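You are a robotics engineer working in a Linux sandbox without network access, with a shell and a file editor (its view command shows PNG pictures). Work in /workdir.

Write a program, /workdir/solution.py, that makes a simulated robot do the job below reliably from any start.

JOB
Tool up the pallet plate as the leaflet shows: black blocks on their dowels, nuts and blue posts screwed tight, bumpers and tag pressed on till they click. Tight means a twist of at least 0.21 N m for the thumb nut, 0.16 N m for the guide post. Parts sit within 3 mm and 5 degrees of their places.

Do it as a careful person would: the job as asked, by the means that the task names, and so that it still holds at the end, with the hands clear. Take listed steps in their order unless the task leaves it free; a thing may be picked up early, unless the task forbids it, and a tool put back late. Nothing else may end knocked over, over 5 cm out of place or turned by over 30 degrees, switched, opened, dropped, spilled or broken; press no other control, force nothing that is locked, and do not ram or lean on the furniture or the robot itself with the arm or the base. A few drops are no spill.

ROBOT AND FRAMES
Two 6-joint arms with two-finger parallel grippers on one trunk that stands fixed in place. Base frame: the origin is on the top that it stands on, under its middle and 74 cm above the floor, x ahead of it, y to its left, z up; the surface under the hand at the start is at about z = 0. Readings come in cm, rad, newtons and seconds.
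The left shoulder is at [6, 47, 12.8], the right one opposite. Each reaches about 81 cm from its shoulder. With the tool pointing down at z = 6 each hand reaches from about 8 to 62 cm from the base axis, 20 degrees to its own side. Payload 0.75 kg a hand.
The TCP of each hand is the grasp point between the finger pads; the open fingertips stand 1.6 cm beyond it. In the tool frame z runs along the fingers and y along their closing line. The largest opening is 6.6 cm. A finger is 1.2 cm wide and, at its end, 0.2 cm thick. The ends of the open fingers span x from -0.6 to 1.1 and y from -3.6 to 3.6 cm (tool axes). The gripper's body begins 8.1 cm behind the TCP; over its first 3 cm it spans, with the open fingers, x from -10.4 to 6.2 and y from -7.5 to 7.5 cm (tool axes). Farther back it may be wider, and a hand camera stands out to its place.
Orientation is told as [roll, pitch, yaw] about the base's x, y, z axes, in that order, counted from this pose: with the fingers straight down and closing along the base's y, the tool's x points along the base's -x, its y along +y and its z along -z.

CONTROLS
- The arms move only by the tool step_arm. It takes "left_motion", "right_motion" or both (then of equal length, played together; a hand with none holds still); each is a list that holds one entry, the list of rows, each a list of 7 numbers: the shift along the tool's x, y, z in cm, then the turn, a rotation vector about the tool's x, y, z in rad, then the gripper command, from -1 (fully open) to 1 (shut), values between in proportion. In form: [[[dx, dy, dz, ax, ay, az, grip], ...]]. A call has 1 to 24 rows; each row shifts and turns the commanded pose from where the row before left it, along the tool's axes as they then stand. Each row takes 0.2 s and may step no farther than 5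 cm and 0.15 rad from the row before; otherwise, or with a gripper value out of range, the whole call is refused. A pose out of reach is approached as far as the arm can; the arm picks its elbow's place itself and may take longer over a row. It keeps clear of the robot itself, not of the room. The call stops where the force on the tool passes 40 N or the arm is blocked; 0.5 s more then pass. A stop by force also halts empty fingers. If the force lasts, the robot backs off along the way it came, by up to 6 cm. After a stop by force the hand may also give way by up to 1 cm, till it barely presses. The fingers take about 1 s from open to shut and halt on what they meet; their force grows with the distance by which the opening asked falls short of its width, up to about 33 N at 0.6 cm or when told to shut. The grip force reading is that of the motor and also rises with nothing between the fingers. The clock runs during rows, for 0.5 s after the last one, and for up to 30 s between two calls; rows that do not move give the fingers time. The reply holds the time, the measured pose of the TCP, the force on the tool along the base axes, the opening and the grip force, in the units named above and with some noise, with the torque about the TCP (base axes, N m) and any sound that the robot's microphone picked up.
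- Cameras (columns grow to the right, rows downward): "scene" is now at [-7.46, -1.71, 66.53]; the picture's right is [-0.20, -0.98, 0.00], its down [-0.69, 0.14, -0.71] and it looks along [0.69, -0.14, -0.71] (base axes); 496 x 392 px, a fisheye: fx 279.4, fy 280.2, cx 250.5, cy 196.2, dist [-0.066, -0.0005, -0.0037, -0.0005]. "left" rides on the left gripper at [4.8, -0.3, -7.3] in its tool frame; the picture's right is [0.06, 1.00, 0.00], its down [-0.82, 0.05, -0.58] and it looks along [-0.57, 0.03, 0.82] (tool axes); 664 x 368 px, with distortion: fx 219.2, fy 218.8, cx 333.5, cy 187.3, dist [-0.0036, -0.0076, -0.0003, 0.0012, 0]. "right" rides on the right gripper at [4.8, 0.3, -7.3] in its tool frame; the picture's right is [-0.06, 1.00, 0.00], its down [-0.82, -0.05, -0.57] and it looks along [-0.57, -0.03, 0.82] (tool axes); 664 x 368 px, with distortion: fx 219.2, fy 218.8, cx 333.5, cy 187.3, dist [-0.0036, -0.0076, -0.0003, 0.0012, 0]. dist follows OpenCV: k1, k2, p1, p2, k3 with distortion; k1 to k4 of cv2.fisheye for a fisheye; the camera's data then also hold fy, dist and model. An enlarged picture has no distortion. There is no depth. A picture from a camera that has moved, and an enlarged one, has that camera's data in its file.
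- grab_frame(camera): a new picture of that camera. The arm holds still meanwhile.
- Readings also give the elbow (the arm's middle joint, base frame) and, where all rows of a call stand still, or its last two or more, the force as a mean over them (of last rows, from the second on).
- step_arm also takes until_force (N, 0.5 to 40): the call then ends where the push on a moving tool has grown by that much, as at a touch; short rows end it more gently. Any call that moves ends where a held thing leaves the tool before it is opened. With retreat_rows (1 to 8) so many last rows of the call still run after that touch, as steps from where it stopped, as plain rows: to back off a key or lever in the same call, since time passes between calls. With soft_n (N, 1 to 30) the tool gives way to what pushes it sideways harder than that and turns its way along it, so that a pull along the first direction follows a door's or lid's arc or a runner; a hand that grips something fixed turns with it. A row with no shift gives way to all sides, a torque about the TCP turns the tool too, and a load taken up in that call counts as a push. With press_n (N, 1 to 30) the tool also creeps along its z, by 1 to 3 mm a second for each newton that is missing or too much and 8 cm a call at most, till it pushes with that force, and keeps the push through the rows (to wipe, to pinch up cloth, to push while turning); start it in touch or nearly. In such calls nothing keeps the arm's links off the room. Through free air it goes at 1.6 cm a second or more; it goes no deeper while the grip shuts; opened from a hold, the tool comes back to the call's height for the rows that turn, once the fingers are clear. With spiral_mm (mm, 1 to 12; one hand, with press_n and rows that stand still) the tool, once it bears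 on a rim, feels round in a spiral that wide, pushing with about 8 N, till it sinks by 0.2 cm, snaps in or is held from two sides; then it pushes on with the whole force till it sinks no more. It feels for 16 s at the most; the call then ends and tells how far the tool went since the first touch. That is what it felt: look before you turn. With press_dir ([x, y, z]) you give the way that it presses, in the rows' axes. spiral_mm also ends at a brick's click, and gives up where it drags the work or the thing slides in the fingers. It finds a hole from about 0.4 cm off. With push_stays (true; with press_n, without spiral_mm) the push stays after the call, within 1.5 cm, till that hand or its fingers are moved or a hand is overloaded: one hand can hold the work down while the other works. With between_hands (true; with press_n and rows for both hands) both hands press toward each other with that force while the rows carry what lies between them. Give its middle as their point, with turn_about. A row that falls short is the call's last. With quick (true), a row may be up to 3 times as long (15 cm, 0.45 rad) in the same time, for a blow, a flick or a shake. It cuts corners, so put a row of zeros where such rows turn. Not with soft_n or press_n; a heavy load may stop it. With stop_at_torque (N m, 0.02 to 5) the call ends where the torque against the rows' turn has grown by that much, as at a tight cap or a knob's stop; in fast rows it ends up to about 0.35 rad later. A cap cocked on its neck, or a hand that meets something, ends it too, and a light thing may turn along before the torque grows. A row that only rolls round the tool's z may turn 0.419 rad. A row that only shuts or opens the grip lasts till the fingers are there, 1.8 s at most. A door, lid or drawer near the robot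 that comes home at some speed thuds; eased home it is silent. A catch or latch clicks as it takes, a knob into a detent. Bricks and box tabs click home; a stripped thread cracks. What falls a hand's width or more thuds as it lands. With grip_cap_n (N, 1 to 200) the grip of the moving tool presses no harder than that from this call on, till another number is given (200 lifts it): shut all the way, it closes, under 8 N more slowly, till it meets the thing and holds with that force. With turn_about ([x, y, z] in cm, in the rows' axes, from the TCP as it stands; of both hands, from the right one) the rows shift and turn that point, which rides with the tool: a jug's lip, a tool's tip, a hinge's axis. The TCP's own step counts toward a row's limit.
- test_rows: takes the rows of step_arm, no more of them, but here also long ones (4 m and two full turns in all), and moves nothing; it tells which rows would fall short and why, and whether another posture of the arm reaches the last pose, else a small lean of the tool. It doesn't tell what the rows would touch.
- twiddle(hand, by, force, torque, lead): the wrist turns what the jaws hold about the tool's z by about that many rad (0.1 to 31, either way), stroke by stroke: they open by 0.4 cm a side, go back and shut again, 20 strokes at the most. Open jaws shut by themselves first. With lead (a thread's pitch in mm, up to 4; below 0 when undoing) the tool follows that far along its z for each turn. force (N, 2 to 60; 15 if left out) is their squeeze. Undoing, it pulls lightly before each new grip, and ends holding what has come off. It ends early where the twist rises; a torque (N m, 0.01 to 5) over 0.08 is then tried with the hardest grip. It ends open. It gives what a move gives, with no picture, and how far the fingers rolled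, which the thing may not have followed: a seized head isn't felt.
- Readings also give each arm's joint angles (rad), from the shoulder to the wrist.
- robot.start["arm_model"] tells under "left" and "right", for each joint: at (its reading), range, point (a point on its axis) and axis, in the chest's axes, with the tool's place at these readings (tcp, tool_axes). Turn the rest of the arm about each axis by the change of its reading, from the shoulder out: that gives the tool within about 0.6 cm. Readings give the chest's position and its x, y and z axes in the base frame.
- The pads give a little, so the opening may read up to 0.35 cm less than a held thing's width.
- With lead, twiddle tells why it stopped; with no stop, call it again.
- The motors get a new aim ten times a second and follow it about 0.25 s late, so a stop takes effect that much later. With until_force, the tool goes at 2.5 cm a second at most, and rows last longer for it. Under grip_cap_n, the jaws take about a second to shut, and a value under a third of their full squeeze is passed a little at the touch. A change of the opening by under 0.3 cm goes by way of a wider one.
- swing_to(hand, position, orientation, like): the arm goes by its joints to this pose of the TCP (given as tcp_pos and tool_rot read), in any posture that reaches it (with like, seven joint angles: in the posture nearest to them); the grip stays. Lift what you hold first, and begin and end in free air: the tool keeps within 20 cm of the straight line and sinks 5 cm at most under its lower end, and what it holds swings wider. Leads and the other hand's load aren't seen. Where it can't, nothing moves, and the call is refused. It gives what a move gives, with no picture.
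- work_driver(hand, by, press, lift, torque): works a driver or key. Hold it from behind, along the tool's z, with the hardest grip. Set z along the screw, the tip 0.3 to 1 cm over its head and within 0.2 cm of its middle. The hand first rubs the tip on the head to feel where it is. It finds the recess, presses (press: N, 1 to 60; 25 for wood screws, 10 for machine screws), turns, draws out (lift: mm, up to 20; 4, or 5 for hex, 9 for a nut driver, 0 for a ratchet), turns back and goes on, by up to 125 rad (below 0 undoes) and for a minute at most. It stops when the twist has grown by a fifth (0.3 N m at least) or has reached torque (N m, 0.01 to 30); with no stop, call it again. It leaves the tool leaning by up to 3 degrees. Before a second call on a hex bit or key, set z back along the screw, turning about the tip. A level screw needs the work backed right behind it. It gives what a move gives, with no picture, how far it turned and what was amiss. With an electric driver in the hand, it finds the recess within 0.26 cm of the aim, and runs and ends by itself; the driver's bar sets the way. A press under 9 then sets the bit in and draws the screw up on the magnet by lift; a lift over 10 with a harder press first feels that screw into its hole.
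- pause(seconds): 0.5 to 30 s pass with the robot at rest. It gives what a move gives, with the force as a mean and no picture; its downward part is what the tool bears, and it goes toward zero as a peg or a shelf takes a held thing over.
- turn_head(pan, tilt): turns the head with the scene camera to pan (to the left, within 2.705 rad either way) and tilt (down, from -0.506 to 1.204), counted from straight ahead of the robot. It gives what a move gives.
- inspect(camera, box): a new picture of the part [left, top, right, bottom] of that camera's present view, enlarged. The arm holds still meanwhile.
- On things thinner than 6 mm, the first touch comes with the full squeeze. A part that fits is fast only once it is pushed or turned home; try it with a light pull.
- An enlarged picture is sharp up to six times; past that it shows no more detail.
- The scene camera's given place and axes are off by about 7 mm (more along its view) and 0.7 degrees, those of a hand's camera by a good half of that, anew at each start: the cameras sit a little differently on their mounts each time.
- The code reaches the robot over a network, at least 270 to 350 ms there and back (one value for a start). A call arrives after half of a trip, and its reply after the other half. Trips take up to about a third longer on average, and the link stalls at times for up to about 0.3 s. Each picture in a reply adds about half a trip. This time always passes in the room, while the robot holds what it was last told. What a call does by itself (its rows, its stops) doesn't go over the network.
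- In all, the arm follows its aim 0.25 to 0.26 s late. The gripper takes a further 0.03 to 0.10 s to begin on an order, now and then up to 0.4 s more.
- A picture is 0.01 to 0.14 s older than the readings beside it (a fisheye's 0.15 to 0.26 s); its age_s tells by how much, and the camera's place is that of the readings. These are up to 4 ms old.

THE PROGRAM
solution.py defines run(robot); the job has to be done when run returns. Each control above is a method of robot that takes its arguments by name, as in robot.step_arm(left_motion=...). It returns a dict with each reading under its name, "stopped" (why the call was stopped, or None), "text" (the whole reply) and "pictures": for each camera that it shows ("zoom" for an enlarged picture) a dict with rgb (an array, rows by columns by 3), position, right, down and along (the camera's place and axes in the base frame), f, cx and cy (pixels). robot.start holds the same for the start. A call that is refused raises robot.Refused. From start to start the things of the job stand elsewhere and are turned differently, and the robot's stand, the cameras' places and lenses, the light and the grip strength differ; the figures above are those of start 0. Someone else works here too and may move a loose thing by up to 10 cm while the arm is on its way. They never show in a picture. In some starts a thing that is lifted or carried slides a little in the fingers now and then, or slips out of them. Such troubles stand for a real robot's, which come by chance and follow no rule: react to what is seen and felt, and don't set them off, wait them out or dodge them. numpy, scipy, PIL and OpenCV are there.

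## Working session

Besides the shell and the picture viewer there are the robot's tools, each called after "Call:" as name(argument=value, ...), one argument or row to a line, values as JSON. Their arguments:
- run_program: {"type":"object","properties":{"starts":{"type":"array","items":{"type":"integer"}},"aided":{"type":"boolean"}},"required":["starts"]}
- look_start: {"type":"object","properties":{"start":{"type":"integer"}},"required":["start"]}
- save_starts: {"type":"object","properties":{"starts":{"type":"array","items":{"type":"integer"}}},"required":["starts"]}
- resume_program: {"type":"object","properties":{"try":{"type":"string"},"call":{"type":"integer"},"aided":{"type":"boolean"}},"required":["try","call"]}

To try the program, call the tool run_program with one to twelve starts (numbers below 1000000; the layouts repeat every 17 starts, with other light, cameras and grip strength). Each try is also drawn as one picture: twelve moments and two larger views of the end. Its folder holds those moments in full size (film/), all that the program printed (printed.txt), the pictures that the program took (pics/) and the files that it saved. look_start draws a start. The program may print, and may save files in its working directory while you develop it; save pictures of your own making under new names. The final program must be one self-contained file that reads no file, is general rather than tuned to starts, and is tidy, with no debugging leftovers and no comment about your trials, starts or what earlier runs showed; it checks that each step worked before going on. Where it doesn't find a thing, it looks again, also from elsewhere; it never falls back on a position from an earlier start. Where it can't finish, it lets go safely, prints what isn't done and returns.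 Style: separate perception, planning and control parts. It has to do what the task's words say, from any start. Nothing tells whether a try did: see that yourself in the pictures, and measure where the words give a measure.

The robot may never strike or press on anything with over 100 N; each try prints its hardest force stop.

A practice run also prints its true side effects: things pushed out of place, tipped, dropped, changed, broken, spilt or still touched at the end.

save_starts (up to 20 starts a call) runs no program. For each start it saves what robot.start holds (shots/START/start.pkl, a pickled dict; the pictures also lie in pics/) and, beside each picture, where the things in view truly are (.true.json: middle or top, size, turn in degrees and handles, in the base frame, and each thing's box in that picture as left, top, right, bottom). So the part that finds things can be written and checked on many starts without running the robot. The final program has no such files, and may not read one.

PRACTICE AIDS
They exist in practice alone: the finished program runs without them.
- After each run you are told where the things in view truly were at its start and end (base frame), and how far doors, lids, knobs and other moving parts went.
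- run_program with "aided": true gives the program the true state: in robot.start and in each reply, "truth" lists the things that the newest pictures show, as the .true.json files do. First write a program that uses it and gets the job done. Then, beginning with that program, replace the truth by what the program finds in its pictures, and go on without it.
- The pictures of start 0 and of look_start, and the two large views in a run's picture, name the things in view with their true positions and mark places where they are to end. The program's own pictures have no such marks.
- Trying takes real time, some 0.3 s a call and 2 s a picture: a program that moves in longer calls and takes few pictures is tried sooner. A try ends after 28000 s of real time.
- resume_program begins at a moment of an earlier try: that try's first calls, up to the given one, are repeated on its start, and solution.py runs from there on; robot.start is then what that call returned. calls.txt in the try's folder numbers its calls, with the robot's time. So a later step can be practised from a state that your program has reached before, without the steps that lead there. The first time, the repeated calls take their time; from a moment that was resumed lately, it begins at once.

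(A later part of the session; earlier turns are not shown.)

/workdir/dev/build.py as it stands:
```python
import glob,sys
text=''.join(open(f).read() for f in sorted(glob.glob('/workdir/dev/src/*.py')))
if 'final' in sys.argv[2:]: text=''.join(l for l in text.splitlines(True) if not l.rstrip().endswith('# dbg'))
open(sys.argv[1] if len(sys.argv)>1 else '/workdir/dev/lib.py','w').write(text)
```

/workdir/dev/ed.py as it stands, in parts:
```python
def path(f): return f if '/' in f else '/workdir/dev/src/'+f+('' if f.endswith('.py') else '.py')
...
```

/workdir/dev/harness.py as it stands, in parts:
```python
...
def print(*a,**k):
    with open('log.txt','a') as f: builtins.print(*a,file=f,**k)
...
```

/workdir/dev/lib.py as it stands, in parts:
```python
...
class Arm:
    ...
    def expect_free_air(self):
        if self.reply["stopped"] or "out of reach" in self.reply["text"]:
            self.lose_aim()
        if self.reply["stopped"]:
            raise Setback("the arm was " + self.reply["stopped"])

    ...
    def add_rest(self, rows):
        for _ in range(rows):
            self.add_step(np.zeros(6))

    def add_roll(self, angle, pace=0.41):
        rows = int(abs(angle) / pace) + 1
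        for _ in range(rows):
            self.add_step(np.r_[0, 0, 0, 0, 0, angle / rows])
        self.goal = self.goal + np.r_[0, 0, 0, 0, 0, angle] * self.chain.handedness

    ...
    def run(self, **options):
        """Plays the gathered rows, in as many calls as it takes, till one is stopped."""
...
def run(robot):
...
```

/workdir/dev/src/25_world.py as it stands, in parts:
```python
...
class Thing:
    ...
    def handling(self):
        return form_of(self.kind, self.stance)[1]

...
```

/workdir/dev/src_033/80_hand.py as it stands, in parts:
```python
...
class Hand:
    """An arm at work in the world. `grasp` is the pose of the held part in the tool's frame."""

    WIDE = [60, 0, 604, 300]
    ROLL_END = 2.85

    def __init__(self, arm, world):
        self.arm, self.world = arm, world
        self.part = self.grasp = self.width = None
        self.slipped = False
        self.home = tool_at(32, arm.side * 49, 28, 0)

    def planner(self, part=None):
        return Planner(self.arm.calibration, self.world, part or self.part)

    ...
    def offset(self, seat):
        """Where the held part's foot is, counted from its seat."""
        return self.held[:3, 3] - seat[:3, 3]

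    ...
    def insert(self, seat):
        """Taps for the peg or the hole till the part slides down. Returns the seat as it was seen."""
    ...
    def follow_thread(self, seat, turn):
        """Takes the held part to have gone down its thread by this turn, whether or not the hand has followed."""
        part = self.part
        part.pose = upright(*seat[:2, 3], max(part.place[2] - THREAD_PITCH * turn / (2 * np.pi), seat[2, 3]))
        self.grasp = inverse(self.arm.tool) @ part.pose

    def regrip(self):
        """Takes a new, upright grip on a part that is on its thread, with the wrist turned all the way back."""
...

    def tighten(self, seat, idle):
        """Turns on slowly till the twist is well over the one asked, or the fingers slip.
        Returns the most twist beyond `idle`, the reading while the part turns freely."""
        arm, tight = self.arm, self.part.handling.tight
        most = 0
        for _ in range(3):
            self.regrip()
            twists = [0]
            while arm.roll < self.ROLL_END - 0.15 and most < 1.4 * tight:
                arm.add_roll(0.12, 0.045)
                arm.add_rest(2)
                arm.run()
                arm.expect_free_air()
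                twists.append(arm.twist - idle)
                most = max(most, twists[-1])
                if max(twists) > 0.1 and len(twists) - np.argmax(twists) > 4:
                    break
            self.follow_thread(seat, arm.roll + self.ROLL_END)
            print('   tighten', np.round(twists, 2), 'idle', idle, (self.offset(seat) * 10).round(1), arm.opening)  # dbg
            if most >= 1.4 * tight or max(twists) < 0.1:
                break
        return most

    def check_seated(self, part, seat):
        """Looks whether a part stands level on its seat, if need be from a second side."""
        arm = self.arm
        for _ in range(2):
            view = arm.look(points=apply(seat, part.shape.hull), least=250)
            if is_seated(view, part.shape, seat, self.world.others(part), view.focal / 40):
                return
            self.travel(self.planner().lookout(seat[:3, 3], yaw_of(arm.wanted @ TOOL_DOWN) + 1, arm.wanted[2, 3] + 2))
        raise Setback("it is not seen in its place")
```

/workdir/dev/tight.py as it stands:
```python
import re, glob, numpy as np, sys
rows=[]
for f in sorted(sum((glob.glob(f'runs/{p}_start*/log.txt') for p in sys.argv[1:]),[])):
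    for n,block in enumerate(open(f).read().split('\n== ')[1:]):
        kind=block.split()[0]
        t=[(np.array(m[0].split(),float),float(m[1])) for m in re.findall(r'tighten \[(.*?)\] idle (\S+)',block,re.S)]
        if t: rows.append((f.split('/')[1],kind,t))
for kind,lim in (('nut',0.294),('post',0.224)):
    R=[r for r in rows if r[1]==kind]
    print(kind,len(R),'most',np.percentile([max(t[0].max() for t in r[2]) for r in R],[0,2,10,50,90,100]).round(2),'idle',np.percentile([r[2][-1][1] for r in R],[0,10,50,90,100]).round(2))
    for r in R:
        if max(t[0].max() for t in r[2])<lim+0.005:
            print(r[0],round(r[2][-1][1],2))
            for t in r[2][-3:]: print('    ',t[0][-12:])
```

```bash
cd /workdir && cat dev/src/70_arm.py; cat dev/mk.sh; cat dev/harness.py 2>/dev/null | head -120; ls dev
```

```text
# ======================================================================================
# Control: one arm
# ======================================================================================

def read_tool(reply, hand):
    turn = Rotation.from_euler("xyz", reply[hand + "_tool_rot"]).as_rotvec()
    return pose_of(reply[hand + "_tcp_pos"], turn) @ TOOL_DOWN


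def zoom_box(pixels, size, least):
    """The part of a picture that holds these pixels and is at least so wide."""
    low, high = pixels.min(axis=0), pixels.max(axis=0)
    half = np.minimum(np.maximum((high - low) / 2, least / 2 * size / size[0]), size / 2)
    middle = np.clip((low + high) / 2, half, size - half)
    return [int(round(value)) for value in (*(middle - half), *(middle + half))]


class Arm:
    """Moves a tool to true poses. A joint sags and sticks short of its aim, so each aim is set
    beyond the goal by the joint's friction band and against its sag. What error is left is
    trimmed out from the readings. The `add_` methods gather rows, and `run` plays them."""

    BAND = np.array([4.5, 10.0, 8.0, 1.5, 1.5, 5.0]) * 1e-3
    SAG = np.array([0.017, 0.009])

    def __init__(self, robot, hand):
        self.robot, self.hand = robot, hand
        start = robot.start
        chest = pose_of(start["chest position"])
        chest[:3, :3] = Rotation.from_matrix(np.transpose(start["chest axes"])).as_matrix()
        self.chain = Chain(start["arm_model"][hand], chest)
        self.side = np.sign(self.chain.shoulder[1])
        self.lens = View(start["pictures"][hand])
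        self.calibration = Calibration(self.chain, inverse(read_tool(start, hand)) @ self.lens.read)
        self.grip = -1.0
        self.rows = []
        self.clicked = False
        self.reply = self.joints = None
        self.aim = self.goal = self.heading = self.trim = None
        self.note(start)
        self.lose_aim()

    @property
    def tool(self):
        return self.calibration.tool(self.joints)

    @property
    def wanted(self):
        return self.calibration.tool(self.goal)

    @property
    def opening(self):
        return self.reply[self.hand + "_width"]

    @property
    def push(self):
        """The force with which the tool bears down, with the joints' friction."""
        return self.reply[self.hand + "_contact_force"][2]

    @property
    def twist(self):
        """The torque with which the wrist turns clockwise, seen from above, with its own friction."""
        return self.reply[self.hand + "_ft_torque"][2]

    @property
    def roll(self):
        """The wrist's turn about the tool's z from the middle of its range."""
        return self.goal[5] * self.chain.handedness[5]

    def note(self, reply):
        self.reply = reply
        for sound in re.findall(r"snap|click|pop", " ".join(re.findall(r"heard:.*", reply["text"]))):
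            self.clicked = sound != "pop"
        told = np.array(reply[self.hand + "_joint angles"])[Chain.JOINTS]
        solved = self.chain.solve(read_tool(reply, self.hand), told)
        self.joints = told if solved is None else solved
        return reply

    def command(self, goal):
        sag = np.r_[0, self.SAG * self.chain.leverage(goal), 0, 0, 0]
        return self.chain.forward(goal - sag + self.BAND * self.heading + self.trim)

    def lose_aim(self):
        """A call that is stopped leaves an aim that holds the tool about where it is."""
        self.goal, self.heading, self.trim = self.joints, np.zeros(6), np.zeros(6)
        self.aim = self.command(self.joints)

    def swing(self, goal):
        """Goes through free air by the joints, which also tells the aim anew."""
        self.heading, self.trim = np.clip((goal - self.joints) / 0.01, -1, 1), np.zeros(6)
        aim = self.command(goal)
        turn = Rotation.from_matrix((aim @ TOOL_DOWN)[:3, :3]).as_euler("xyz")
        try:
            self.note(self.robot.swing_to(hand=self.hand, position=aim[:3, 3].tolist(), orientation=turn.tolist(),
                                          like=np.insert(goal, 2, 0).tolist()))
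        except self.robot.Refused:
            self.add_aim(aim)
            self.run()
        self.aim, self.goal = aim, goal
        self.expect_free_air()

    def expect_free_air(self):
        if self.reply["stopped"] or "out of reach" in self.reply["text"]:
            self.lose_aim()
        if self.reply["stopped"]:
            raise Setback("the arm was " + self.reply["stopped"])

    def joints_for(self, pose):
        joints = self.calibration.joints(pose, self.goal)
        if joints is None:
            raise Setback("a pose is out of reach")
        return joints

    def could_pass(self, way_in, postures, opening):
        """Whether the robot, which keeps clear of itself, would let the arm pass through these
        postures, when it comes by way of those others."""
        way = way_in + postures
        aims = [self.aim, *map(self.command, [*np.linspace(self.goal, way[0], 8)[1:-1], *way])]
        rows = [[*twist_of(inverse(first) @ second).tolist(), grip_for(opening)]
                for first, second in zip(aims, aims[1:])]
        text = self.robot.test_rows(**{self.hand + "_motion": [rows]})["text"]
        short = re.findall(r"\d+", " ".join(re.findall(r"fall short: row ([\d, ]+)", text)))
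        return all(int(row) <= len(rows) - len(postures) for row in short)

    def add_step(self, step):
        self.rows.append([*map(float, step), self.grip])
        self.aim = self.aim @ from_twist(step)

    def add_aim(self, aim):
        start = self.aim
        step = twist_of(inverse(start) @ aim)
        pieces = int(max(np.linalg.norm(step[:3]) / 4.9, np.linalg.norm(step[3:]) / 0.148)) + 1
        for k in range(1, pieces + 1):
            self.add_step(twist_of(inverse(self.aim) @ start @ from_twist(step * k / pieces)))

    def add_path(self, path, lead_on=True):
        """One row for each of these true poses. With `lead_on` the aims make up for the friction."""
        goals = [self.goal]
        for pose in path:
            goals.append(self.calibration.joints(pose, goals[-1]))
            if goals[-1] is None:
                raise Setback("a pose is out of reach")
        for goal in goals[1:]:
            self.heading = np.clip(self.heading + (goal - self.goal) / 1.5e-3, -1, 1) * lead_on
            self.goal = goal
            self.add_aim(self.command(goal))

    def add_ease(self):
        """Takes the push off whatever the tool bears on."""
        self.goal, self.heading, self.trim = self.joints, np.zeros(6), np.zeros(6)
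        self.add_aim(self.command(self.goal))

    def add_rest(self, rows):
        for _ in range(rows):
            self.add_step(np.zeros(6))

    def add_roll(self, angle, pace=0.41):
        rows = int(abs(angle) / pace) + 1
        for _ in range(rows):
            self.add_step(np.r_[0, 0, 0, 0, 0, angle / rows])
        self.goal = self.goal + np.r_[0, 0, 0, 0, 0, angle] * self.chain.handedness

    def add_opening(self, opening):
        self.grip = grip_for(opening)
        self.add_rest(1)

    def run(self, **options):
        """Plays the gathered rows, in as many calls as it takes, till one is stopped."""
        rows, self.rows = self.rows, []
        for first in range(0, len(rows), 24):
            reply = self.note(self.robot.step_arm(**{self.hand + "_motion": [rows[first:first + 24]]}, **options))
            if reply["stopped"] or "press_n" in options:
                self.lose_aim()
                break
        return self.reply

    def follow(self, path, **options):
        self.add_path(path)
        return self.run(**options)

    def go(self, *poses, pace=1.5):
        """Moves through free air, straight from pose to pose."""
        self.follow(paced([self.wanted, *poses], pace))
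        self.expect_free_air()

    def settle(self):
        self.add_rest(1)
        self.run()

    def set_opening(self, opening):
        self.add_opening(opening)
        return self.run()

    def wrist_turn(self, point, shift):
        """The turn of the wrist's joints, which hardly stick, that shifts a point of the tool sideways."""
        rates = self.chain.jacobian(self.joints)
        sweep = (rates[:3] + cross(rates[3:].T, self.tool[:3, :3] @ point).T)[:2, 3:5]
        return np.r_[0, 0, 0, np.linalg.solve(sweep.T @ sweep + 4 * np.eye(2), sweep.T @ shift), 0]

    def poise(self, goal, slant=0.0):
        """Comes to a pose from above, so that every joint is ready to go on down."""
        self.swing(self.joints_for(shifted(goal, 1.3 * (UP + slant))))
        self.go(goal, pace=0.8)

    def sink(self, goal, point, steered, slant=0.0):
        """Goes down to a pose in steps, till it is there or is held up. While a point of the tool is
        more than `steered` above its goal, the wrist keeps it on its line. Returns the track of
        that point, counted from that line and from the goal's height."""
        def astray():
            offset = apply(self.tool, point) - apply(goal, point)
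            return offset - offset[2] * slant

        track, asked = [astray()], [0.0]
        while track[-1][2] > 0.06:
            if track[-1][2] > steered:
                self.trim -= self.wrist_turn(point, np.clip(track[-1][:2], -0.3, 0.3))
            step = np.clip(track[-1][2], 0.15, 0.25 if track[-1][2] > steered else 0.35)
            self.follow([shifted(self.wanted, -step * (UP + slant))])
            self.expect_free_air()
            track.append(astray())
            asked.append(asked[-1] + step)
            lags = np.array(asked) + np.array(track)[:, 2]
            lag = lags[-1] - lags[-4:].min()
            if (lag > 0.3 and self.push > 4) or (lag > 0.15 and self.push > 9) or lags[-1] - lags.min() > 1.2:
                break
        print('      sink', *[(t * 10).round(1) for t in track[-5:]], 'F', self.push, 't', self.reply['t'])  # dbg
        return np.array(track)

    def press(self, force):
        """Pushes straight down with so many newtons, then eases off."""
        self.add_rest(3)
        self.run(press_n=force, press_dir=(-self.aim[2, :3]).tolist())
        self.swing(self.joints)

    def look(self, box=None, points=None, least=100):
        """An enlarged picture of this part of the hand camera's view, or of these points."""
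        if box is None:
            self.lens.pose = self.tool @ self.calibration.mount
            box = zoom_box(self.lens.project(points), self.lens.size, least)
        view = View(self.robot.inspect(camera=self.hand, box=box)["pictures"]["zoom"])
        view.pose = self.tool @ self.calibration.mount
        for piece in Fingers(self.opening).pieces():
            outline = np.clip(view.project(apply(self.tool, piece)), -4000, 4000)
            cv2.fillConvexPoly(view.blind, cv2.convexHull(np.round(outline).astype(np.int32)), 1)
        view.blind = cv2.dilate(view.blind, np.ones((5, 5), np.uint8))
        return view
#!/bin/bash
# usage: mk.sh files... -> solution.py = lib + harness + files
cd /workdir; python3 dev/build.py; cat dev/lib.py dev/harness.py "$@" > solution.py; python3 -m py_compile solution.py
# dev-only helpers appended for experiments
import pickle, time as _time
np.set_printoptions(precision=3, suppress=True, linewidth=200)
import builtins,traceback
def print(*a,**k):
    with open('log.txt','a') as f: builtins.print(*a,file=f,**k)
def brief(t):
    for a,b in (('; the commanded pose is now the measured one','; RESET'),(' tool went since the first touch',' went'),('it sank and bears again, or is held from two sides','SANK'),(' (left hand)',''),(' (right hand)','')): t=t.replace(a,b)
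    return t
class Rec:
    """Logs every call."""
    def __init__(s, robot, verbose=True):
        s._r=robot; s.start=robot.start; s.Refused=robot.Refused; s.n=0; s.verbose=verbose; s.truth={}; s.f=open('calls.pkl','wb')
        s._dump(('start',{},robot.start))
    def _dump(s,x):
        name,kw,r=x
        r=dict(r); r['pictures']={k:{a:(b if a!='rgb' else cv2.imencode('.png',b)[1]) for a,b in p.items()} for k,p in r.get('pictures',{}).items()}
        pickle.dump((name,kw,r),s.f); s.f.flush()
    def __getattr__(s,name):
        def call(**kw):
            try: r=getattr(s._r,name)(**kw)
            except s.Refused as e: s._dump((name,kw,{'refused':str(e)})); print('   REFUSED',name,e); raise
            s.t=r.get('t',getattr(s,'t',0)); s.n+=1; s._dump((name,kw,r)); s.last=r
            known=('t:','left_','right_','chest','head','left joints','right joints','taken')
            extra=[l for l in r['text'].split('\n') if not l.startswith(known+('stops so far',)) and 'an f, cx' not in l]
            if s.verbose and (extra or r['stopped']): print('   [%d %s t=%s]'%(s.n,name,r.get('t')),r['stopped'] if not extra else '',brief(' | '.join(extra)))
            return r
        return call
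_n=[0]
def show(name,view,fit,shape,guess,at=None,others=()):
    _n[0]+=1
    at=guess if at is None else at
    d=twist_of(pose_of(-at[:3,3])@fit.pose@inverse(guess)@pose_of(at[:3,3]))
    print('  #%d %s score %.2f n %d moved'%(_n[0],name,fit.score,fit.count),(d[:3]*10).round(1),np.degrees(d[3:]).round(1))
    img=np.ascontiguousarray(view.rgb[:,:,::-1]); e=Edges(view,shape,fit.pose,others,2)
    if len(e.points):
        for (x,y),s in zip(np.round(e.pixels).astype(int),e.match(fit.pose,0.8)[2]): img[y,x]=(0,255,0) if s>0.3 else (0,0,255)
    cv2.putText(img,'%d %s %.2f'%(_n[0],name,fit.score),(4,16),0,0.55,(0,255,255),1,cv2.LINE_AA)
    cv2.imwrite('fit%03d.jpg'%_n[0],img,[1,92])
    with open('views.pkl','ab') as f: pickle.dump(dict(name=name,rgb=cv2.imencode('.png',view.rgb)[1],f=view.focal,centre=view.centre,pose=view.pose,blind=cv2.imencode('.png',view.blind)[1],fit=fit.pose,guess=guess,score=fit.score),f)
KINDS={'long nest bar':'long bar','short nest bar':'short bar','locating pin':'pin','low stop block':'low block','tall rest block':'tall block','thumb nut':'nut','guide post':'post','corner bumper':'bumper','data tag':'tag'}
def truth_list(r):
    t=r.get('truth') or []
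    return t['things'] if isinstance(t,dict) else t
def keep(name,view):
    _n[0]+=1
    with open('views.pkl','ab') as f: pickle.dump(dict(name=name,rgb=cv2.imencode('.png',view.rgb)[1],f=view.focal,centre=view.centre,pose=view.pose,blind=cv2.imencode('.png',view.blind)[1],truth=truth_list(_robot[0].last),plate=_robot[1].world.plate),f)
_robot=[]
def dump(job):
    w=job.world
    with open('world.pkl','ab') as f: pickle.dump(dict(t=job.robot.t,n=job.robot.n,plate=w.plate,parts=[(p.kind,p.pose,p.mounted,p.stance) for p in w.parts],fixtures=[(p.kind,p.pose) for p in w.fixtures],cal=[h.arm.calibration.values for h in job.hands],joints=[h.arm.joints for h in job.hands]),f)
def run(robot):
    robot=Rec(robot); _robot.append(robot); c0=_time.process_time()
    try:
        job=Job(robot); _robot.append(job); job.work(); job.finish(); undone=job.world.undone(); print('UNDONE',[k for k,_ in undone],'t',robot.t,'cpu',round(_time.process_time()-c0))
    except Exception: print(traceback.format_exc())
a1.py
a2.py
a3.py
a4.py
a5.py
a6.py
aid.py
ba.py
ba0.pkl
ba2.py
build.py
cal0.pkl
cal0.py
cal1.py
cal2.py
cal3.py
col.pkl
drift.py
drift2.py
e1.py
e10.py
e11.py
e12.py
e13.py
e14.py
e14a.py
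e15.py
e16.py
e17.py
e18.py
e2.py
e3.py
e4.py
e5.py
e6.py
e7.py
e8.py
e9.py
ed.py
final_031.py
final_033.py
harness.py
lag.py
lg.sh
lib.py
mk.sh
mont.py
nutfit.py
old_job.py
p1.py
par.pkl
parts.py
prof
replay.py
scale.py
selfc.py
slides.py
src
src_021
src_022
src_023
src_025
src_027
src_029
src_031
src_033
sum.sh
surv.py
t.log
t.py
t1.py
t10.py
t11.py
t12.py
t13.py
t14.py
t15.py
t16.py
t17.py
t18.py
t19.py
t2.log
t2.py
t20.py
t21.py
t22.py
t23.py
t24.py
t25.py
t3.py
t30.py
t31.py
t32.py
t33.py
t34.py
t4.py
t5.py
t6.py
t7.py
t8.py
t9.py
tall.py
tall2.py
tall3.py
tb.py
tfall.py
tfall2.py
tfind.py
tight.py
tplan.py
tr.py
unused.py
util.py
```

```bash
cd /workdir && grep -n "stop_at_torque" runs/033_start110/calls.txt | head -30; sed -n 1,3p runs/033_start110/calls.txt | cut -c1-300; ls runs | tail -50 | tr '\n' ' '
```

```text
1 2.0 s swing_to
2 4.2 s swing_to
3 5.6 s turn_head
027_start12 027_start16 027_start2 027_start38 027_start5 027_start8 027_start9 028_start38 029_start1 029_start2 029_start21 029_start25 029_start28 029_start29 029_start38 029_start4 029_start5 029_start9 030_start10 030_start13 030_start14 030_start15 030_start2 030_start29 030_start3 030_start6 030_start7 031_start100 031_start101 031_start102 031_start103 031_start104 031_start105 031_start106 031_start107 031_start108 031_start109 032_start106 033_start110 033_start111 033_start112 033_start113 033_start114 033_start115 033_start116 033_start117 033_start118 033_start119 033_start120 033_start121 
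```

```bash
cd /workdir && python3 dev/tight.py 029 030 028 027 2>&1 | head -60; grep -h "tight at" runs/0{27,28,29,30}_start*/log.txt | wc -l
```

```text
nut 50 most [0.26 0.28 0.3  0.34 0.4  0.46] idle [0.11 0.12 0.15 0.17 0.2 ]
027_start5 0.17
     [ 0.    0.2   0.17  0.05 -0.19  0.21  0.26 -0.02  0.09  0.09 -0.13]
029_start1 0.2
     [ 0.07  0.21  0.25  0.26  0.22  0.08  0.09  0.28  0.23  0.19 -0.01  0.22]
     [0.   0.27 0.26 0.15 0.02 0.13]
     [0.   0.21 0.19 0.15 0.05 0.04]
029_start5 0.17
     [0.   0.26 0.14 0.24 0.14 0.24]
     [ 0.    0.17  0.11  0.07 -0.03  0.15]
     [0.   0.28 0.23 0.02 0.04 0.2 ]
post 38 most [0.24 0.25 0.26 0.29 0.44 0.57] idle [0.08 0.1  0.13 0.16 0.2 ]
66grep: runs/028_start*/log.txt: No such file or directory
```

```bash
cd /workdir && grep -n "THREAD_PITCH" dev/src/*.py | head -3; cat > dev/tight2.py <<'EOF'
import re, glob, numpy as np, sys
np.set_printoptions(linewidth=220)
n=0
for f in sorted(sum((glob.glob(f'runs/{p}_start*/log.txt') for p in sys.argv[1:]),[])):
    for block in open(f).read().split('\n== ')[1:]:
        kind=block.split()[0]
        t=[(np.array(m[0].split(),float),float(m[1]),m[2]) for m in re.findall(r'tighten \[(.*?)\] idle (\S+) \[(.*?)\]',block,re.S)]
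        if t: n+=1
        if len(t)>1:
            print(f.split('/')[1],kind,re.findall(r'tight at \[(.*?)\]',block))
            for a,i,o in t: print('    n',len(a),'max',a.max(),'at',a.argmax(),'first',a[1:6],'idle',round(i,2),'z',o.split()[-1])
print(n)
EOF
python3 dev/tight2.py 025 026 027 029 030 | cut -c1-150 | head -150
```

```text
dev/src/25_world.py:35:THREAD_PITCH = 0.125
dev/src/80_hand.py:341:        part.pose = upright(*seat[:2, 3], max(part.place[2] - THREAD_PITCH * turn / (2 * np.pi), seat[2, 3]))
027_start12 nut []
    n 7 max 0.19 at 2 first [ 0.13  0.19  0.14 -0.05  0.1 ] idle 0.14 z 2.6
    n 5 max 0.37 at 4 first [0.06 0.24 0.28 0.37] idle 0.14 z 2.9
027_start5 nut []
    n 10 max 0.25 at 5 first [0.16 0.12 0.03 0.16 0.25] idle 0.16 z 4.5
    n 6 max 0.3 at 5 first [ 0.09  0.06 -0.06  0.13  0.3 ] idle 0.16 z 4.4
029_start1 nut [' 0.3 -1.8  1.3']
    n 15 max 0.28 at 10 first [-0.01  0.02  0.07  0.21  0.25] idle 0.2 z 1.2
    n 6 max 0.27 at 1 first [0.27 0.26 0.15 0.02 0.13] idle 0.2 z 1.1
    n 6 max 0.21 at 1 first [0.21 0.19 0.15 0.05 0.04] idle 0.2 z 1.
029_start21 nut ['-0.  -1.1  0.8']
    n 10 max 0.29 at 5 first [0.2  0.16 0.05 0.14 0.29] idle 0.17 z 0.7
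    n 7 max 0.4 at 6 first [0.24 0.25 0.09 0.2  0.28] idle 0.17 z 0.5
029_start4 nut ['-0.  -1.5  1. ']
    n 9 max 0.29 at 4 first [0.15 0.12 0.03 0.29 0.25] idle 0.15 z 1.1
    n 7 max 0.32 at 6 first [0.18 0.11 0.06 0.1  0.25] idle 0.15 z 1.
029_start5 nut ['-0.5 -1.3  0.7']
    n 6 max 0.26 at 1 first [0.26 0.14 0.24 0.14 0.24] idle 0.17 z 0.6
    n 6 max 0.17 at 1 first [ 0.17  0.11  0.07 -0.03  0.15] idle 0.17 z 0.5
    n 6 max 0.28 at 1 first [0.28 0.23 0.02 0.04 0.2 ] idle 0.17 z 0.4
030_start10 nut [' 0.2 -1.1  0.6']
    n 7 max 0.29 at 2 first [0.17 0.29 0.2  0.11 0.14] idle 0.15 z 1.
    n 3 max 0.3 at 2 first [0.02 0.3 ] idle 0.15 z 0.9
88
```

```bash
cd /workdir && cat dev/ed.py && python3 - <<'EOF'
import sys; sys.path.insert(0,'dev')
p='dev/src/80_hand.py'
s=open(p).read()
a=s.index('    def tighten(self, seat, idle):')
b=s.index('    def check_seated(self, part, seat):')
new='''    def tighten(self, seat, idle):
        """Turns on till the twist is well over the one asked, or the fingers slip. Returns the most twist
        that the part has taken. That counts only if the part also resists at once in the next grip."""
        ample = 1.4 * self.part.handling.tight
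        most = max(self.strain(seat, idle, ample))
        for _ in range(2):
            if most < self.RESISTING:
                break
            done = most >= ample
            twists = self.strain(seat, idle, self.RESISTING if done else ample)
            most = max(most, *twists) if max(twists[:6]) >= self.RESISTING else 0
            if most >= ample:
                break
        return most

    def strain(self, seat, idle, enough):
        """Takes a new grip and turns in small steps till the twist is enough or the fingers slip.
        Returns each step's twist beyond `idle`, the reading while the part turns freely."""
        arm, twists = self.arm, [0]
        self.regrip()
        while arm.roll < self.ROLL_END - 0.15 and max(twists) < enough:
            arm.add_roll(0.12, 0.045)
            arm.add_rest(2)
            arm.run()
            arm.expect_free_air()
            twists.append(arm.twist - idle)
            if max(twists) >= self.RESISTING and len(twists) - np.argmax(twists) > 4:
                break
        self.follow_thread(seat, arm.roll + self.ROLL_END)
        print('   tighten', np.round(twists, 2), 'idle', idle, (self.offset(seat) * 10).round(1), arm.opening)  # dbg
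        return twists

'''
s=s[:a]+new+s[b:]
s=s.replace('''    ROLL_END = 2.85
''','''    ROLL_END = 2.85
    RESISTING = 0.11
''')
s=s.replace('''            done = most >= ample
            twists = self.strain(seat, idle, self.RESISTING if done else ample)
''','''            twists = self.strain(seat, idle, ample if most < ample else self.RESISTING)
''')
open(p,'w').write(s)
EOF
grep -n "STEPS" dev/src/*.py; sed -n 1,75p dev/src/25_world.py; grep -n "def is_seated" -A22 dev/src/*.py
```

```text
def path(f): return f if '/' in f else '/workdir/dev/src/'+f+('' if f.endswith('.py') else '.py')
def sub(f,a,b,n=1):
    f=path(f); s=open(f).read(); assert s.count(a)>=1,(f,a); assert n==0 or s.count(a)==1,('many',f,a); open(f,'w').write(s.replace(a,b))
def between(f,a,b,new):
    f=path(f); s=open(f).read(); i=s.index(a); j=s.index(b,i) if b else len(s); open(f,'w').write(s[:i]+new+s[j:])
dev/src/25_world.py:46:STEPS = (
dev/src/25_world.py:159:        return sum(wanted == kind for wanted, _ in STEPS) - sum(part.kind == kind for part in self.parts)
dev/src/25_world.py:162:        return STEPS[sum(part.mounted for part in self.parts):]
dev/src/25_world.py:165:        return next(self.plate @ place for wanted, place in self.undone() + STEPS if wanted == kind)
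dev/src/90_job.py:270:        for kind, place in STEPS:


# ======================================================================================
# The world: how the parts are handled, the leaflet's steps, and where everything is
# ======================================================================================

@dataclass(frozen=True)
class Handling:
    """How a kind of part is held and fastened."""
    holds: tuple            # heights of the TCP above the part's foot, the best first
    aside: float            # of the part's axis along the tool's x, where the pads have their middle
    period: float           # the turn after which the part fits again; 0 if it is round
    entry: float            # height above its seat at which it meets its peg or hole
    rest: float = 0.0       # height above its seat down to which it slides freely
    fastening: str = "set"  # or "click" or "screw"
    tight: float = 0.0      # the twist that the job asks for, in N m

    @property
    def engaged(self):
        """The height above its seat below which it is surely on its peg or in its hole."""
        return min(self.rest + 0.45, (self.rest + self.entry) / 2)


HANDLING = {
    "tag": Handling((1.87,), 0.3, 0, 0.69, 0.25, "click"),
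    "bumper": Handling((2.05,), 0.3, 0, 1.18, 0.55, "click"),
    "long bar": Handling((2.1, 2.9), 0.2, 2 * np.pi, 3.46),
    "short bar": Handling((2.1, 2.9), 0.2, 2 * np.pi, 3.46),
    "nut": Handling((1.95,), 0.05, 0, 1.26, 0.75, "screw", 0.21),
    "pin": Handling((3.3,), 0.3, 0, 1.57),
    "low block": Handling((2.4, 3.0), 0.2, np.pi, 1.02),
    "tall block": Handling((7.2, 8.6), 0.0, np.pi, 1.02),
    "post": Handling((8.6, 12.0), 0.05, 0, 1.35, 0.55, "screw", 0.16),
}
THREAD_PITCH = 0.125

# A stance is given by quarter turns as for Tipped. These are the ones into which a part may fall.
UPRIGHT, LYING, ON_WIDE_FACE, UPSIDE_DOWN = (0, 0), (0, 1), (1, 1), (0, 2)
FALLS = {"tag": [LYING, UPSIDE_DOWN], "bumper": [LYING, UPSIDE_DOWN], "nut": [LYING, UPSIDE_DOWN], "pin": [LYING],
         "low block": [LYING, ON_WIDE_FACE], "tall block": [LYING, ON_WIDE_FACE], "post": [LYING, UPSIDE_DOWN]}

STEEL, BLOCKS, BARS = ("nut", "pin"), ("low block", "tall block"), ("long bar", "short bar")
SLABS, WALLS = ("plate", "post holder"), ("trunk", "fence", "back wall")

# The leaflet's steps in their order: each part's seat in the plate's frame.
STEPS = (
    [("tag", upright(*TAG_PEG))]
    + [("bumper", upright(*corner)) for corner in CORNERS]
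    + [("long bar", upright(*LONG_STUD)), ("short bar", upright(*SHORT_STUD, yaw=np.pi))]
    + [("nut", upright(*LONG_STUD, 2.2)), ("nut", upright(*SHORT_STUD, 2.2))]
    + [("pin", upright(-5.55, LONG_STUD[1], 0.63)), ("pin", upright(4.4, SHORT_STUD[1], 0.63))]
    + [("low block", upright(*place, yaw=np.pi / 2)) for place in LOW_BLOCKS]
    + [("tall block", upright(*TALL_BLOCK))]
    + [("post", upright(*place)) for place in POST_STUDS])


@cache
def form_of(kind, stance):
    """The shape and the handling of a thing in a stance."""
    if stance == UPRIGHT:
        return SHAPES[kind], HANDLING.get(kind)
    shape = Tipped(SHAPES[kind], *stance)
    period = 0 if stance == UPSIDE_DOWN else np.pi if kind == "low block" else 2 * np.pi
    return shape, Handling((max(1.87, 0.75 * shape.height),), 0.3, period, 0)


@dataclass(eq=False)
class Thing:
    kind: str
    pose: np.ndarray = None
    stance: tuple = UPRIGHT
    doubtful: bool = False  # it may have fallen, and has not been examined since
    touched: bool = False
    mounted: bool = False
    failed_grips: list = field(default_factory=list)
dev/src/40_find.py:147:def is_seated(view, shape, seat, others, reach):
dev/src/40_find.py-148-    """Whether a picture shows a shape level on its seat."""
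dev/src/40_find.py-149-    fit = fit_shape([view], shape, seat, np.r_[[0.3] * 3, [0.02] * 3], others=others, reach=reach)
dev/src/40_find.py-150-    show('seated', view, fit, shape, seat)  # dbg
dev/src/40_find.py-151-    return fit.score > SURE and np.linalg.norm(fit.pose[:3, 3] - seat[:3, 3]) < 0.4 and tilt_of(fit.pose) < 0.08
dev/src/40_find.py-152-
dev/src/40_find.py-153-
dev/src/40_find.py-154-def not_seen_in_place(view, world, parts):
dev/src/40_find.py-155-    """Those of some mounted parts that a picture of the plate does not show on their seats."""
dev/src/40_find.py-156-    assembly = world.assembly()
dev/src/40_find.py-157-    guesses = [world.plate] + [guess for _, guess in candidates(view, PLATE, [world.plate], 2.0, 2)]
dev/src/40_find.py-158-    fit = max((fit_shape([view], assembly, guess, np.r_[[0.7] * 3, [0.012] * 3]) for guess in guesses), key=merit)
dev/src/40_find.py-159-    show('assembly', view, fit, assembly, world.plate)  # dbg
dev/src/40_find.py-160-    view.pose = world.plate @ inverse(fit.pose) @ view.pose
dev/src/40_find.py-161-    return [part for part in parts
dev/src/40_find.py-162-            if not (shows_whole(view, part) and is_seated(view, part.shape, part.pose, world.others(part), 3))]
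```

```bash
cd /workdir && cat runs/033_start118/printed.txt; ls runs/033_start118/pics 2>/dev/null | wc -l; grep -n "def find_held" -A40 dev/src/40_find.py; grep -n "def find_seat" -A45 dev/src/40_find.py; grep -n "class Search" -A30 dev/src/55_plan.py
```

```text
The tag has clicked home.
The bumper has clicked home.
The bumper has clicked home.
The bumper has clicked home.
The bumper has clicked home.
The long bar is in its place.
The short bar is in its place.
The nut is tightened to 0.36 N m.
The nut is in its place.
The nut is tightened to 0.39 N m.
The nut is in its place.
The pin is in its place.
The pin is in its place.
The low block is in its place.
The low block is in its place.
A setback: it does not go onto its seat.
A setback: it does not go onto its seat.
The tall block is in its place.
The post is tightened to 0.24 N m.
The post is in its place.
The post is tightened to 0.31 N m.
The post is in its place.
The plate is tooled up, and all parts are seen in their places.
550
108:def find_held(view, shape, pose, tool):
109-    """A part between the fingers: it may have slid along the pads, or turned about their closing line.
110-    The top of a tall one is so near the camera that it takes many guesses to catch its edge."""
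111-    pivot = tool @ pose_of((0.3, 0, 0.8))
112-
113-    def fitted(x, z, turn):
114-        guess = pivot @ pose_of((x, 0, z), (0, turn, 0)) @ inverse(pivot) @ pose
115-        return fit_shape([view], shape, guess, np.r_[0.3, 0.04, 0.3, 0.008, 0.06, 0.008], pivot, reach=view.focal / 50)
116-
117-    first, slips = fitted(0, 0, 0), []
118-    if first.score < 0.45:
119-        slips += itertools.product((-0.3, 0.3), (-0.3, 0.3, 0.8), (-0.3, -0.1, 0.1, 0.3))
120-    if first.score < 0.6 and shape.height > 8:
121-        slips += itertools.product([0], np.arange(-0.5, shape.height / 4, 0.16), [0])
122-    return max([first] + [fitted(*slip) for slip in slips], key=lambda fit: merit(fit) * (1.15 if fit is first else 1))
123-
124-
125-def find_seat(wide, close, world, seat, targets, pose, held):
126-    """A seat as the hand's camera sees it: by the plate with all that is on it, and then by the
127-    seat's own pegs or holes, which are one shape with its pose."""
128-    def fitted(guess):
129-        return fit_shape([wide, close], assembly, guess @ inverse(pose) @ world.plate,
130-                         np.r_[0.2, 0.2, 0.12, [0.005] * 3], pose_of(seat[:3, 3]), [held], wide.focal / 50)
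131-
132-    assembly = world.assembly()
133-    fit = max(map(fitted, [pose] + [guess for _, guess in candidates(close, targets, [pose], 0.6, 2)]), key=merit)
134-    if fit.score < 0.5:
135-        shifts = itertools.product(np.linspace(-0.24, 0.24, 5), np.linspace(-0.24, 0.24, 5), [0])
136-        fit = max(fit, *(fitted(shifted(pose, shift)) for shift in shifts), key=merit)
137-    show('plate', wide, fit, world.assembly(), world.plate, seat, [held])  # dbg
138-    screens = [held] + [(shape, place) for shape, place in world.others() if place is not pose]
139-    seat, pose = (fit.pose @ inverse(world.plate) @ it for it in (seat, pose))
140-    fit = fit_shape([close], targets, pose, np.r_[0.15, 0.15, 0.02, 1e-4, 1e-4, 0.003], seat, screens, close.focal / 70)
141-    show('target', close, fit, targets, pose, seat, screens)  # dbg
142-    if fit.score > 0.4:
143-        seat = fit.pose @ inverse(pose) @ seat
144-    return upright(*seat[:3, 3], yaw_of(seat))
145-
146-
147-def is_seated(view, shape, seat, others, reach):
148-    """Whether a picture shows a shape level on its seat."""
125:def find_seat(wide, close, world, seat, targets, pose, held):
126-    """A seat as the hand's camera sees it: by the plate with all that is on it, and then by the
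127-    seat's own pegs or holes, which are one shape with its pose."""
128-    def fitted(guess):
129-        return fit_shape([wide, close], assembly, guess @ inverse(pose) @ world.plate,
130-                         np.r_[0.2, 0.2, 0.12, [0.005] * 3], pose_of(seat[:3, 3]), [held], wide.focal / 50)
131-
132-    assembly = world.assembly()
133-    fit = max(map(fitted, [pose] + [guess for _, guess in candidates(close, targets, [pose], 0.6, 2)]), key=merit)
134-    if fit.score < 0.5:
135-        shifts = itertools.product(np.linspace(-0.24, 0.24, 5), np.linspace(-0.24, 0.24, 5), [0])
136-        fit = max(fit, *(fitted(shifted(pose, shift)) for shift in shifts), key=merit)
137-    show('plate', wide, fit, world.assembly(), world.plate, seat, [held])  # dbg
138-    screens = [held] + [(shape, place) for shape, place in world.others() if place is not pose]
139-    seat, pose = (fit.pose @ inverse(world.plate) @ it for it in (seat, pose))
140-    fit = fit_shape([close], targets, pose, np.r_[0.15, 0.15, 0.02, 1e-4, 1e-4, 0.003], seat, screens, close.focal / 70)
141-    show('target', close, fit, targets, pose, seat, screens)  # dbg
142-    if fit.score > 0.4:
143-        seat = fit.pose @ inverse(pose) @ seat
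144-    return upright(*seat[:3, 3], yaw_of(seat))
145-
146-
147-def is_seated(view, shape, seat, others, reach):
148-    """Whether a picture shows a shape level on its seat."""
149-    fit = fit_shape([view], shape, seat, np.r_[[0.3] * 3, [0.02] * 3], others=others, reach=reach)
150-    show('seated', view, fit, shape, seat)  # dbg
151-    return fit.score > SURE and np.linalg.norm(fit.pose[:3, 3] - seat[:3, 3]) < 0.4 and tilt_of(fit.pose) < 0.08
152-
153-
154-def not_seen_in_place(view, world, parts):
155-    """Those of some mounted parts that a picture of the plate does not show on their seats."""
156-    assembly = world.assembly()
157-    guesses = [world.plate] + [guess for _, guess in candidates(view, PLATE, [world.plate], 2.0, 2)]
158-    fit = max((fit_shape([view], assembly, guess, np.r_[[0.7] * 3, [0.012] * 3]) for guess in guesses), key=merit)
159-    show('assembly', view, fit, assembly, world.plate)  # dbg
160-    view.pose = world.plate @ inverse(fit.pose) @ view.pose
161-    return [part for part in parts
162-            if not (shows_whole(view, part) and is_seated(view, part.shape, part.pose, world.others(part), 3))]
372:class Search:
373-    """Where a peg or hole may lie, counted from where it was seen, after the places tried in vain."""
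374-
375-    STEP = 0.025
376-    GRID = np.moveaxis(np.mgrid[-18:19, -18:19], 0, -1) * STEP
377-    CATCH = 0.095
378-
379-    def __init__(self):
380-        squares = np.sum(self.GRID ** 2, axis=2)
381-        self.odds = np.exp(-0.5 * squares / 0.06 ** 2) + 0.05 * np.exp(-0.5 * squares / 0.15 ** 2)
382-
383-    def missed(self, place):
384-        self.odds *= 1 - 0.85 * np.exp(-(np.linalg.norm(self.GRID - place, axis=2) / self.CATCH) ** 4)
385-
386-    def best(self):
387-        return self.GRID.reshape(-1, 2)[cv2.GaussianBlur(self.odds, (0, 0), 0.06 / self.STEP).argmax()]
```

```bash
cd /workdir && dev/mk.sh
```

```text
(no output)
```

Call:
run_program(
  starts=[110,116,118,31,48],
  aided=true,
)

```text
start 110: the program ran to its end; ended at 1418 s after 851 calls; force stops 0; side effects: none; picture: runs/034_start110/film.png
truly, at the start (base frame, cm): long nest bar middle [4.8, 15.0, 1.1], turned -72.0 degrees; locating pin middle [47.1, 10.8, 2.2], turned -6.0 degrees; low stop block middle [37.2, -44.5, 1.8], turned 48.0 degrees; short nest bar middle [43.6, 33.0, 1.1], turned 10.0 degrees; locating pin middle [21.6, 25.8, 2.2], turned -12.0 degrees; low stop block middle [39.9, -33.7, 1.8], turned 44.0 degrees; tall rest block middle [39.1, -23.2, 4.8], turned 95.0 degrees; thumb nut middle [3.5, -9.8, 0.8], turned 29.0 degrees; thumb nut middle [10.9, 35.6, 0.8], turned 23.0 degrees; guide post middle [32.5, -30.4, 7.7], turned -90.0 degrees; guide post middle [32.5, -37.6, 7.7], turned -90.0 degrees; corner bumper middle [20.6, -27.5, 1.0], turned 83.0 degrees; corner bumper middle [39.1, -14.7, 1.0], turned -48.0 degrees; corner bumper middle [30.6, -51.1, 1.0], turned 43.0 degrees; corner bumper middle [5.8, -30.3, 1.0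], turned 115.0 degrees; data tag middle [9.9, 25.1, 0.6], turned -132.0 degrees
truly, at the end (base frame, cm): long nest bar middle [24.5, 7.2, 2.3], turned -89.0 degrees; locating pin middle [28.9, -0.2, 4.0], turned -101.0 degrees; low stop block middle [32.1, -15.5, 3.0], turned 90.0 degrees; short nest bar middle [24.5, -0.2, 2.3], turned -90.0 degrees; locating pin middle [19.0, 7.2, 4.0], turned -41.0 degrees; low stop block middle [16.9, -15.5, 3.0], turned -90.0 degrees; tall rest block middle [24.5, -17.5, 6.0], turned 0.0 degrees; thumb nut middle [24.5, 7.2, 4.1], turned -155.0 degrees; thumb nut middle [24.5, -0.2, 4.1], turned 47.0 degrees; guide post middle [21.2, -8.5, 8.1], turned 30.0 degrees; guide post middle [27.8, -8.5, 8.1], turned -121.0 degrees; corner bumper middle [32.9, -22.4, 2.2], turned 86.0 degrees; corner bumper middle [16.1, -22.4, 2.2], turned -34.0 degrees; corner bumper middle [16.1, 12.4, 2.2], turned -96.0 degrees; corner bumper middle [32.9, 12.4, 2.2], turned -19.0 degrees; data tag middle [16.6, -4.7, 1.8], turned 122.0 degrees

start 116: the program ran to its end; ended at 2156 s after 1262 calls; force stops 0; side effects: none; picture: runs/034_start116/film.png
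truly, at the start (base frame, cm): long nest bar middle [16.3, 22.5, 1.1], turned -161.0 degrees; locating pin middle [29.0, 20.4, 2.2], turned 150.0 degrees; low stop block middle [33.6, -44.4, 1.8], turned 127.0 degrees; short nest bar middle [9.5, 2.7, 1.1], turned 10.0 degrees; locating pin middle [32.4, 21.8, 2.2], turned -82.0 degrees; low stop block middle [45.1, -46.4, 1.8], turned -22.0 degrees; tall rest block middle [10.2, -14.4, 4.8], turned 105.0 degrees; thumb nut middle [19.0, 40.2, 0.8], turned 52.0 degrees; thumb nut middle [32.7, 40.4, 0.8], turned -98.0 degrees; guide post middle [37.5, -30.4, 7.7], turned -90.0 degrees; guide post middle [37.5, -37.6, 7.7], turned -90.0 degrees; corner bumper middle [53.2, -31.1, 1.0], turned -151.0 degrees; corner bumper middle [4.7, -21.9, 1.0], turned 93.0 degrees; corner bumper middle [20.0, -31.1, 1.0], turned -34.0 degrees; corner bumper middle [20.2, -47.6, 1.0], turned -161.0 degrees; data tag middle [30.6, 29.1, 0.6], turned -99.0 degrees
truly, at the end (base frame, cm): long nest bar middle [29.5, 7.3, 2.3], turned -90.0 degrees; locating pin middle [29.0, 20.4, 2.2], turned 150.0 degrees; low stop block middle [33.6, -44.4, 1.8], turned 127.0 degrees; short nest bar middle [29.5, -0.2, 2.3], turned -90.0 degrees; locating pin middle [32.4, 21.8, 2.2], turned -82.0 degrees; low stop block middle [45.1, -46.4, 1.8], turned -22.0 degrees; tall rest block middle [10.2, -14.4, 4.8], turned 105.0 degrees; thumb nut middle [11.5, 44.6, 0.8], turned 54.0 degrees; thumb nut middle [29.5, 7.2, 4.1], turned 165.0 degrees; guide post middle [37.5, -30.4, 7.7], turned -90.0 degrees; guide post middle [37.5, -37.6, 7.7], turned -90.0 degrees; corner bumper middle [37.9, 12.4, 2.2], turned -166.0 degrees; corner bumper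 middle [37.9, -22.4, 2.2], turned -73.0 degrees; corner bumper middle [21.1, 12.4, 2.2], turned 176.0 degrees; corner bumper middle [21.1, -22.4, 2.2], turned 3.0 degrees; data tag middle [21.6, -4.7, 1.8], turned 110.0 degrees

start 118: the program ran to its end; ended at 1569 s after 917 calls; force stops 0; side effects: none; picture: runs/034_start118/film.png
truly, at the start (base frame, cm): long nest bar middle [43.0, 15.1, 1.1], turned 178.0 degrees; locating pin middle [15.4, 15.0, 2.2], turned 48.0 degrees; low stop block middle [20.6, -46.2, 1.8], turned -63.0 degrees; short nest bar middle [14.5, 30.4, 1.1], turned 49.0 degrees; locating pin middle [33.4, 58.8, 2.2], turned 103.0 degrees; low stop block middle [15.4, -9.6, 1.8], turned -174.0 degrees; tall rest block middle [49.3, -28.3, 4.8], turned 5.0 degrees; thumb nut middle [32.5, 29.8, 0.8], turned -123.0 degrees; thumb nut middle [28.4, 55.0, 0.8], turned 114.0 degrees; guide post middle [37.5, -20.4, 7.7], turned -90.0 degrees; guide post middle [37.5, -27.6, 7.7], turned -90.0 degrees; corner bumper middle [0.4, -10.1, 1.0], turned -78.0 degrees; corner bumper middle [48.2, -36.5, 1.0], turned -146.0 degrees; corner bumper middle [23.8, -21.2, 1.0], turned -38.0 degrees; corner bumper middle [31.7, -23.2, 1.0], turned 8.0 degrees; data tag middle [31.0, 44.6, 0.6], turned 179.0 degrees
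truly, at the end (base frame, cm): long nest bar middle [29.5, 17.2, 2.3], turned -90.0 degrees; locating pin middle [33.9, 9.8, 4.0], turned 50.0 degrees; low stop block middle [21.9, -5.5, 3.0], turned 90.0 degrees; short nest bar middle [29.5, 9.8, 2.3], turned -90.0 degrees; locating pin middle [24.0, 17.2, 4.0], turned -1.0 degrees; low stop block middle [37.1, -5.5, 3.0], turned -90.0 degrees; tall rest block middle [29.5, -7.5, 6.0], turned 0.0 degrees; thumb nut middle [29.5, 9.8, 4.1], turned -159.0 degrees; thumb nut middle [29.5, 17.2, 4.1], turned -10.0 degrees; guide post middle [26.2, 1.5, 8.1], turned 16.0 degrees; guide post middle [32.8, 1.5, 8.1], turned -117.0 degrees; corner bumper middle [37.9, -12.4, 2.2], turned 87.0 degrees; corner bumper middle [21.1, 22.4, 2.2], turned -137.0 degrees; corner bumper middle [37.9, 22.4, 2.2], turned -80.0 degrees; corner bumper middle [21.1, -12.4, 2.2], turned 25.0 degrees; data tag middle [21.6, 5.3, 1.8], turned -1.0 degrees

start 31: the program ran to its end; ended at 1478 s after 869 calls; force stops 0; side effects: none; picture: runs/034_start31/film.png
truly, at the start (base frame, cm): long nest bar middle [16.3, 22.5, 1.1], turned -161.0 degrees; locating pin middle [29.0, 20.4, 2.2], turned 150.0 degrees; low stop block middle [33.6, -44.4, 1.8], turned 127.0 degrees; short nest bar middle [9.5, 2.7, 1.1], turned 10.0 degrees; locating pin middle [32.4, 21.8, 2.2], turned -82.0 degrees; low stop block middle [45.1, -46.4, 1.8], turned -22.0 degrees; tall rest block middle [10.2, -14.4, 4.8], turned 105.0 degrees; thumb nut middle [19.0, 40.2, 0.8], turned 52.0 degrees; thumb nut middle [32.7, 40.4, 0.8], turned -98.0 degrees; guide post middle [37.5, -30.4, 7.7], turned -90.0 degrees; guide post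 middle [37.5, -37.6, 7.7], turned -90.0 degrees; corner bumper middle [53.2, -31.1, 1.0], turned -151.0 degrees; corner bumper middle [4.7, -21.9, 1.0], turned 93.0 degrees; corner bumper middle [20.0, -31.1, 1.0], turned -34.0 degrees; corner bumper middle [20.2, -47.6, 1.0], turned -161.0 degrees; data tag middle [30.6, 29.1, 0.6], turned -99.0 degrees
truly, at the end (base frame, cm): long nest bar middle [29.5, 7.2, 2.3], turned -90.0 degrees; locating pin middle [33.9, -0.1, 4.0], turned -165.0 degrees; low stop block middle [21.9, -15.5, 3.0], turned -90.0 degrees; short nest bar middle [29.5, -0.2, 2.3], turned -90.0 degrees; locating pin middle [24.0, 7.2, 4.0], turned -172.0 degrees; low stop block middle [37.1, -15.5, 3.0], turned 90.0 degrees; tall rest block middle [29.5, -17.5, 6.0], turned 0.0 degrees; thumb nut middle [29.5, -0.2, 4.1], turned 27.0 degrees; thumb nut middle [29.5, 7.2, 4.1], turned 166.0 degrees; guide post middle [26.2, -8.5, 8.1], turned -105.0 degrees; guide post middle [32.8, -8.5, 8.1], turned -116.0 degrees; corner bumper middle [37.9, 12.4, 2.2], turned 147.0 degrees; corner bumper middle [37.9, -22.4, 2.2], turned -27.0 degrees; corner bumper middle [21.1, 12.4, 2.2], turned 147.0 degrees; corner bumper middle [21.1, -22.4, 2.2], turned 4.0 degrees; data tag middle [21.6, -4.7, 1.8], turned 104.0 degrees

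start 48: the program ran to its end; ended at 1339 s after 800 calls; force stops 0; side effects: none; picture: runs/034_start48/film.png
truly, at the start (base frame, cm): long nest bar middle [16.3, 22.5, 1.1], turned -161.0 degrees; locating pin middle [29.0, 20.4, 2.2], turned 150.0 degrees; low stop block middle [33.6, -44.4, 1.8], turned 127.0 degrees; short nest bar middle [9.5, 2.7, 1.1], turned 10.0 degrees; locating pin middle [32.4, 21.8, 2.2], turned -82.0 degrees; low stop block middle [45.1, -46.4, 1.8], turned -22.0 degrees; tall rest block middle [10.2, -14.4, 4.8], turned 105.0 degrees; thumb nut middle [19.0, 40.2, 0.8], turned 52.0 degrees; thumb nut middle [32.7, 40.4, 0.8], turned -98.0 degrees; guide post middle [37.5, -30.4, 7.7], turned -90.0 degrees; guide post middle [37.5, -37.6, 7.7], turned -90.0 degrees; corner bumper middle [53.2, -31.1, 1.0], turned -151.0 degrees; corner bumper middle [4.7, -21.9, 1.0], turned 93.0 degrees; corner bumper middle [20.0, -31.1, 1.0], turned -34.0 degrees; corner bumper middle [20.2, -47.6, 1.0], turned -161.0 degrees; data tag middle [30.6, 29.1, 0.6], turned -99.0 degrees
truly, at the end (base frame, cm): long nest bar middle [29.5, 7.2, 2.3], turned -90.0 degrees; locating pin middle [33.9, -0.1, 4.0], turned -166.0 degrees; low stop block middle [21.9, -15.5, 3.0], turned -90.0 degrees; short nest bar middle [29.5, -0.2, 2.3], turned -90.0 degrees; locating pin middle [24.0, 7.2, 4.0], turned 172.0 degrees; low stop block middle [37.1, -15.5, 3.0], turned 90.0 degrees; tall rest block middle [29.5, -17.5, 6.0], turned 0.0 degrees; thumb nut middle [29.5, -0.2, 4.1], turned 24.0 degrees; thumb nut middle [29.5, 7.2, 4.1], turned 164.0 degrees; guide post middle [26.2, -8.5, 8.1], turned -105.0 degrees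; guide post middle [32.8, -8.5, 8.1], turned -114.0 degrees; corner bumper middle [37.9, 12.4, 2.2], turned 146.0 degrees; corner bumper middle [37.9, -22.4, 2.2], turned -27.0 degrees; corner bumper middle [21.1, 12.4, 2.2], turned 156.0 degrees; corner bumper middle [21.1, -22.4, 2.2], turned 4.0 degrees; data tag middle [21.6, -4.7, 1.8], turned 111.0 degrees
```

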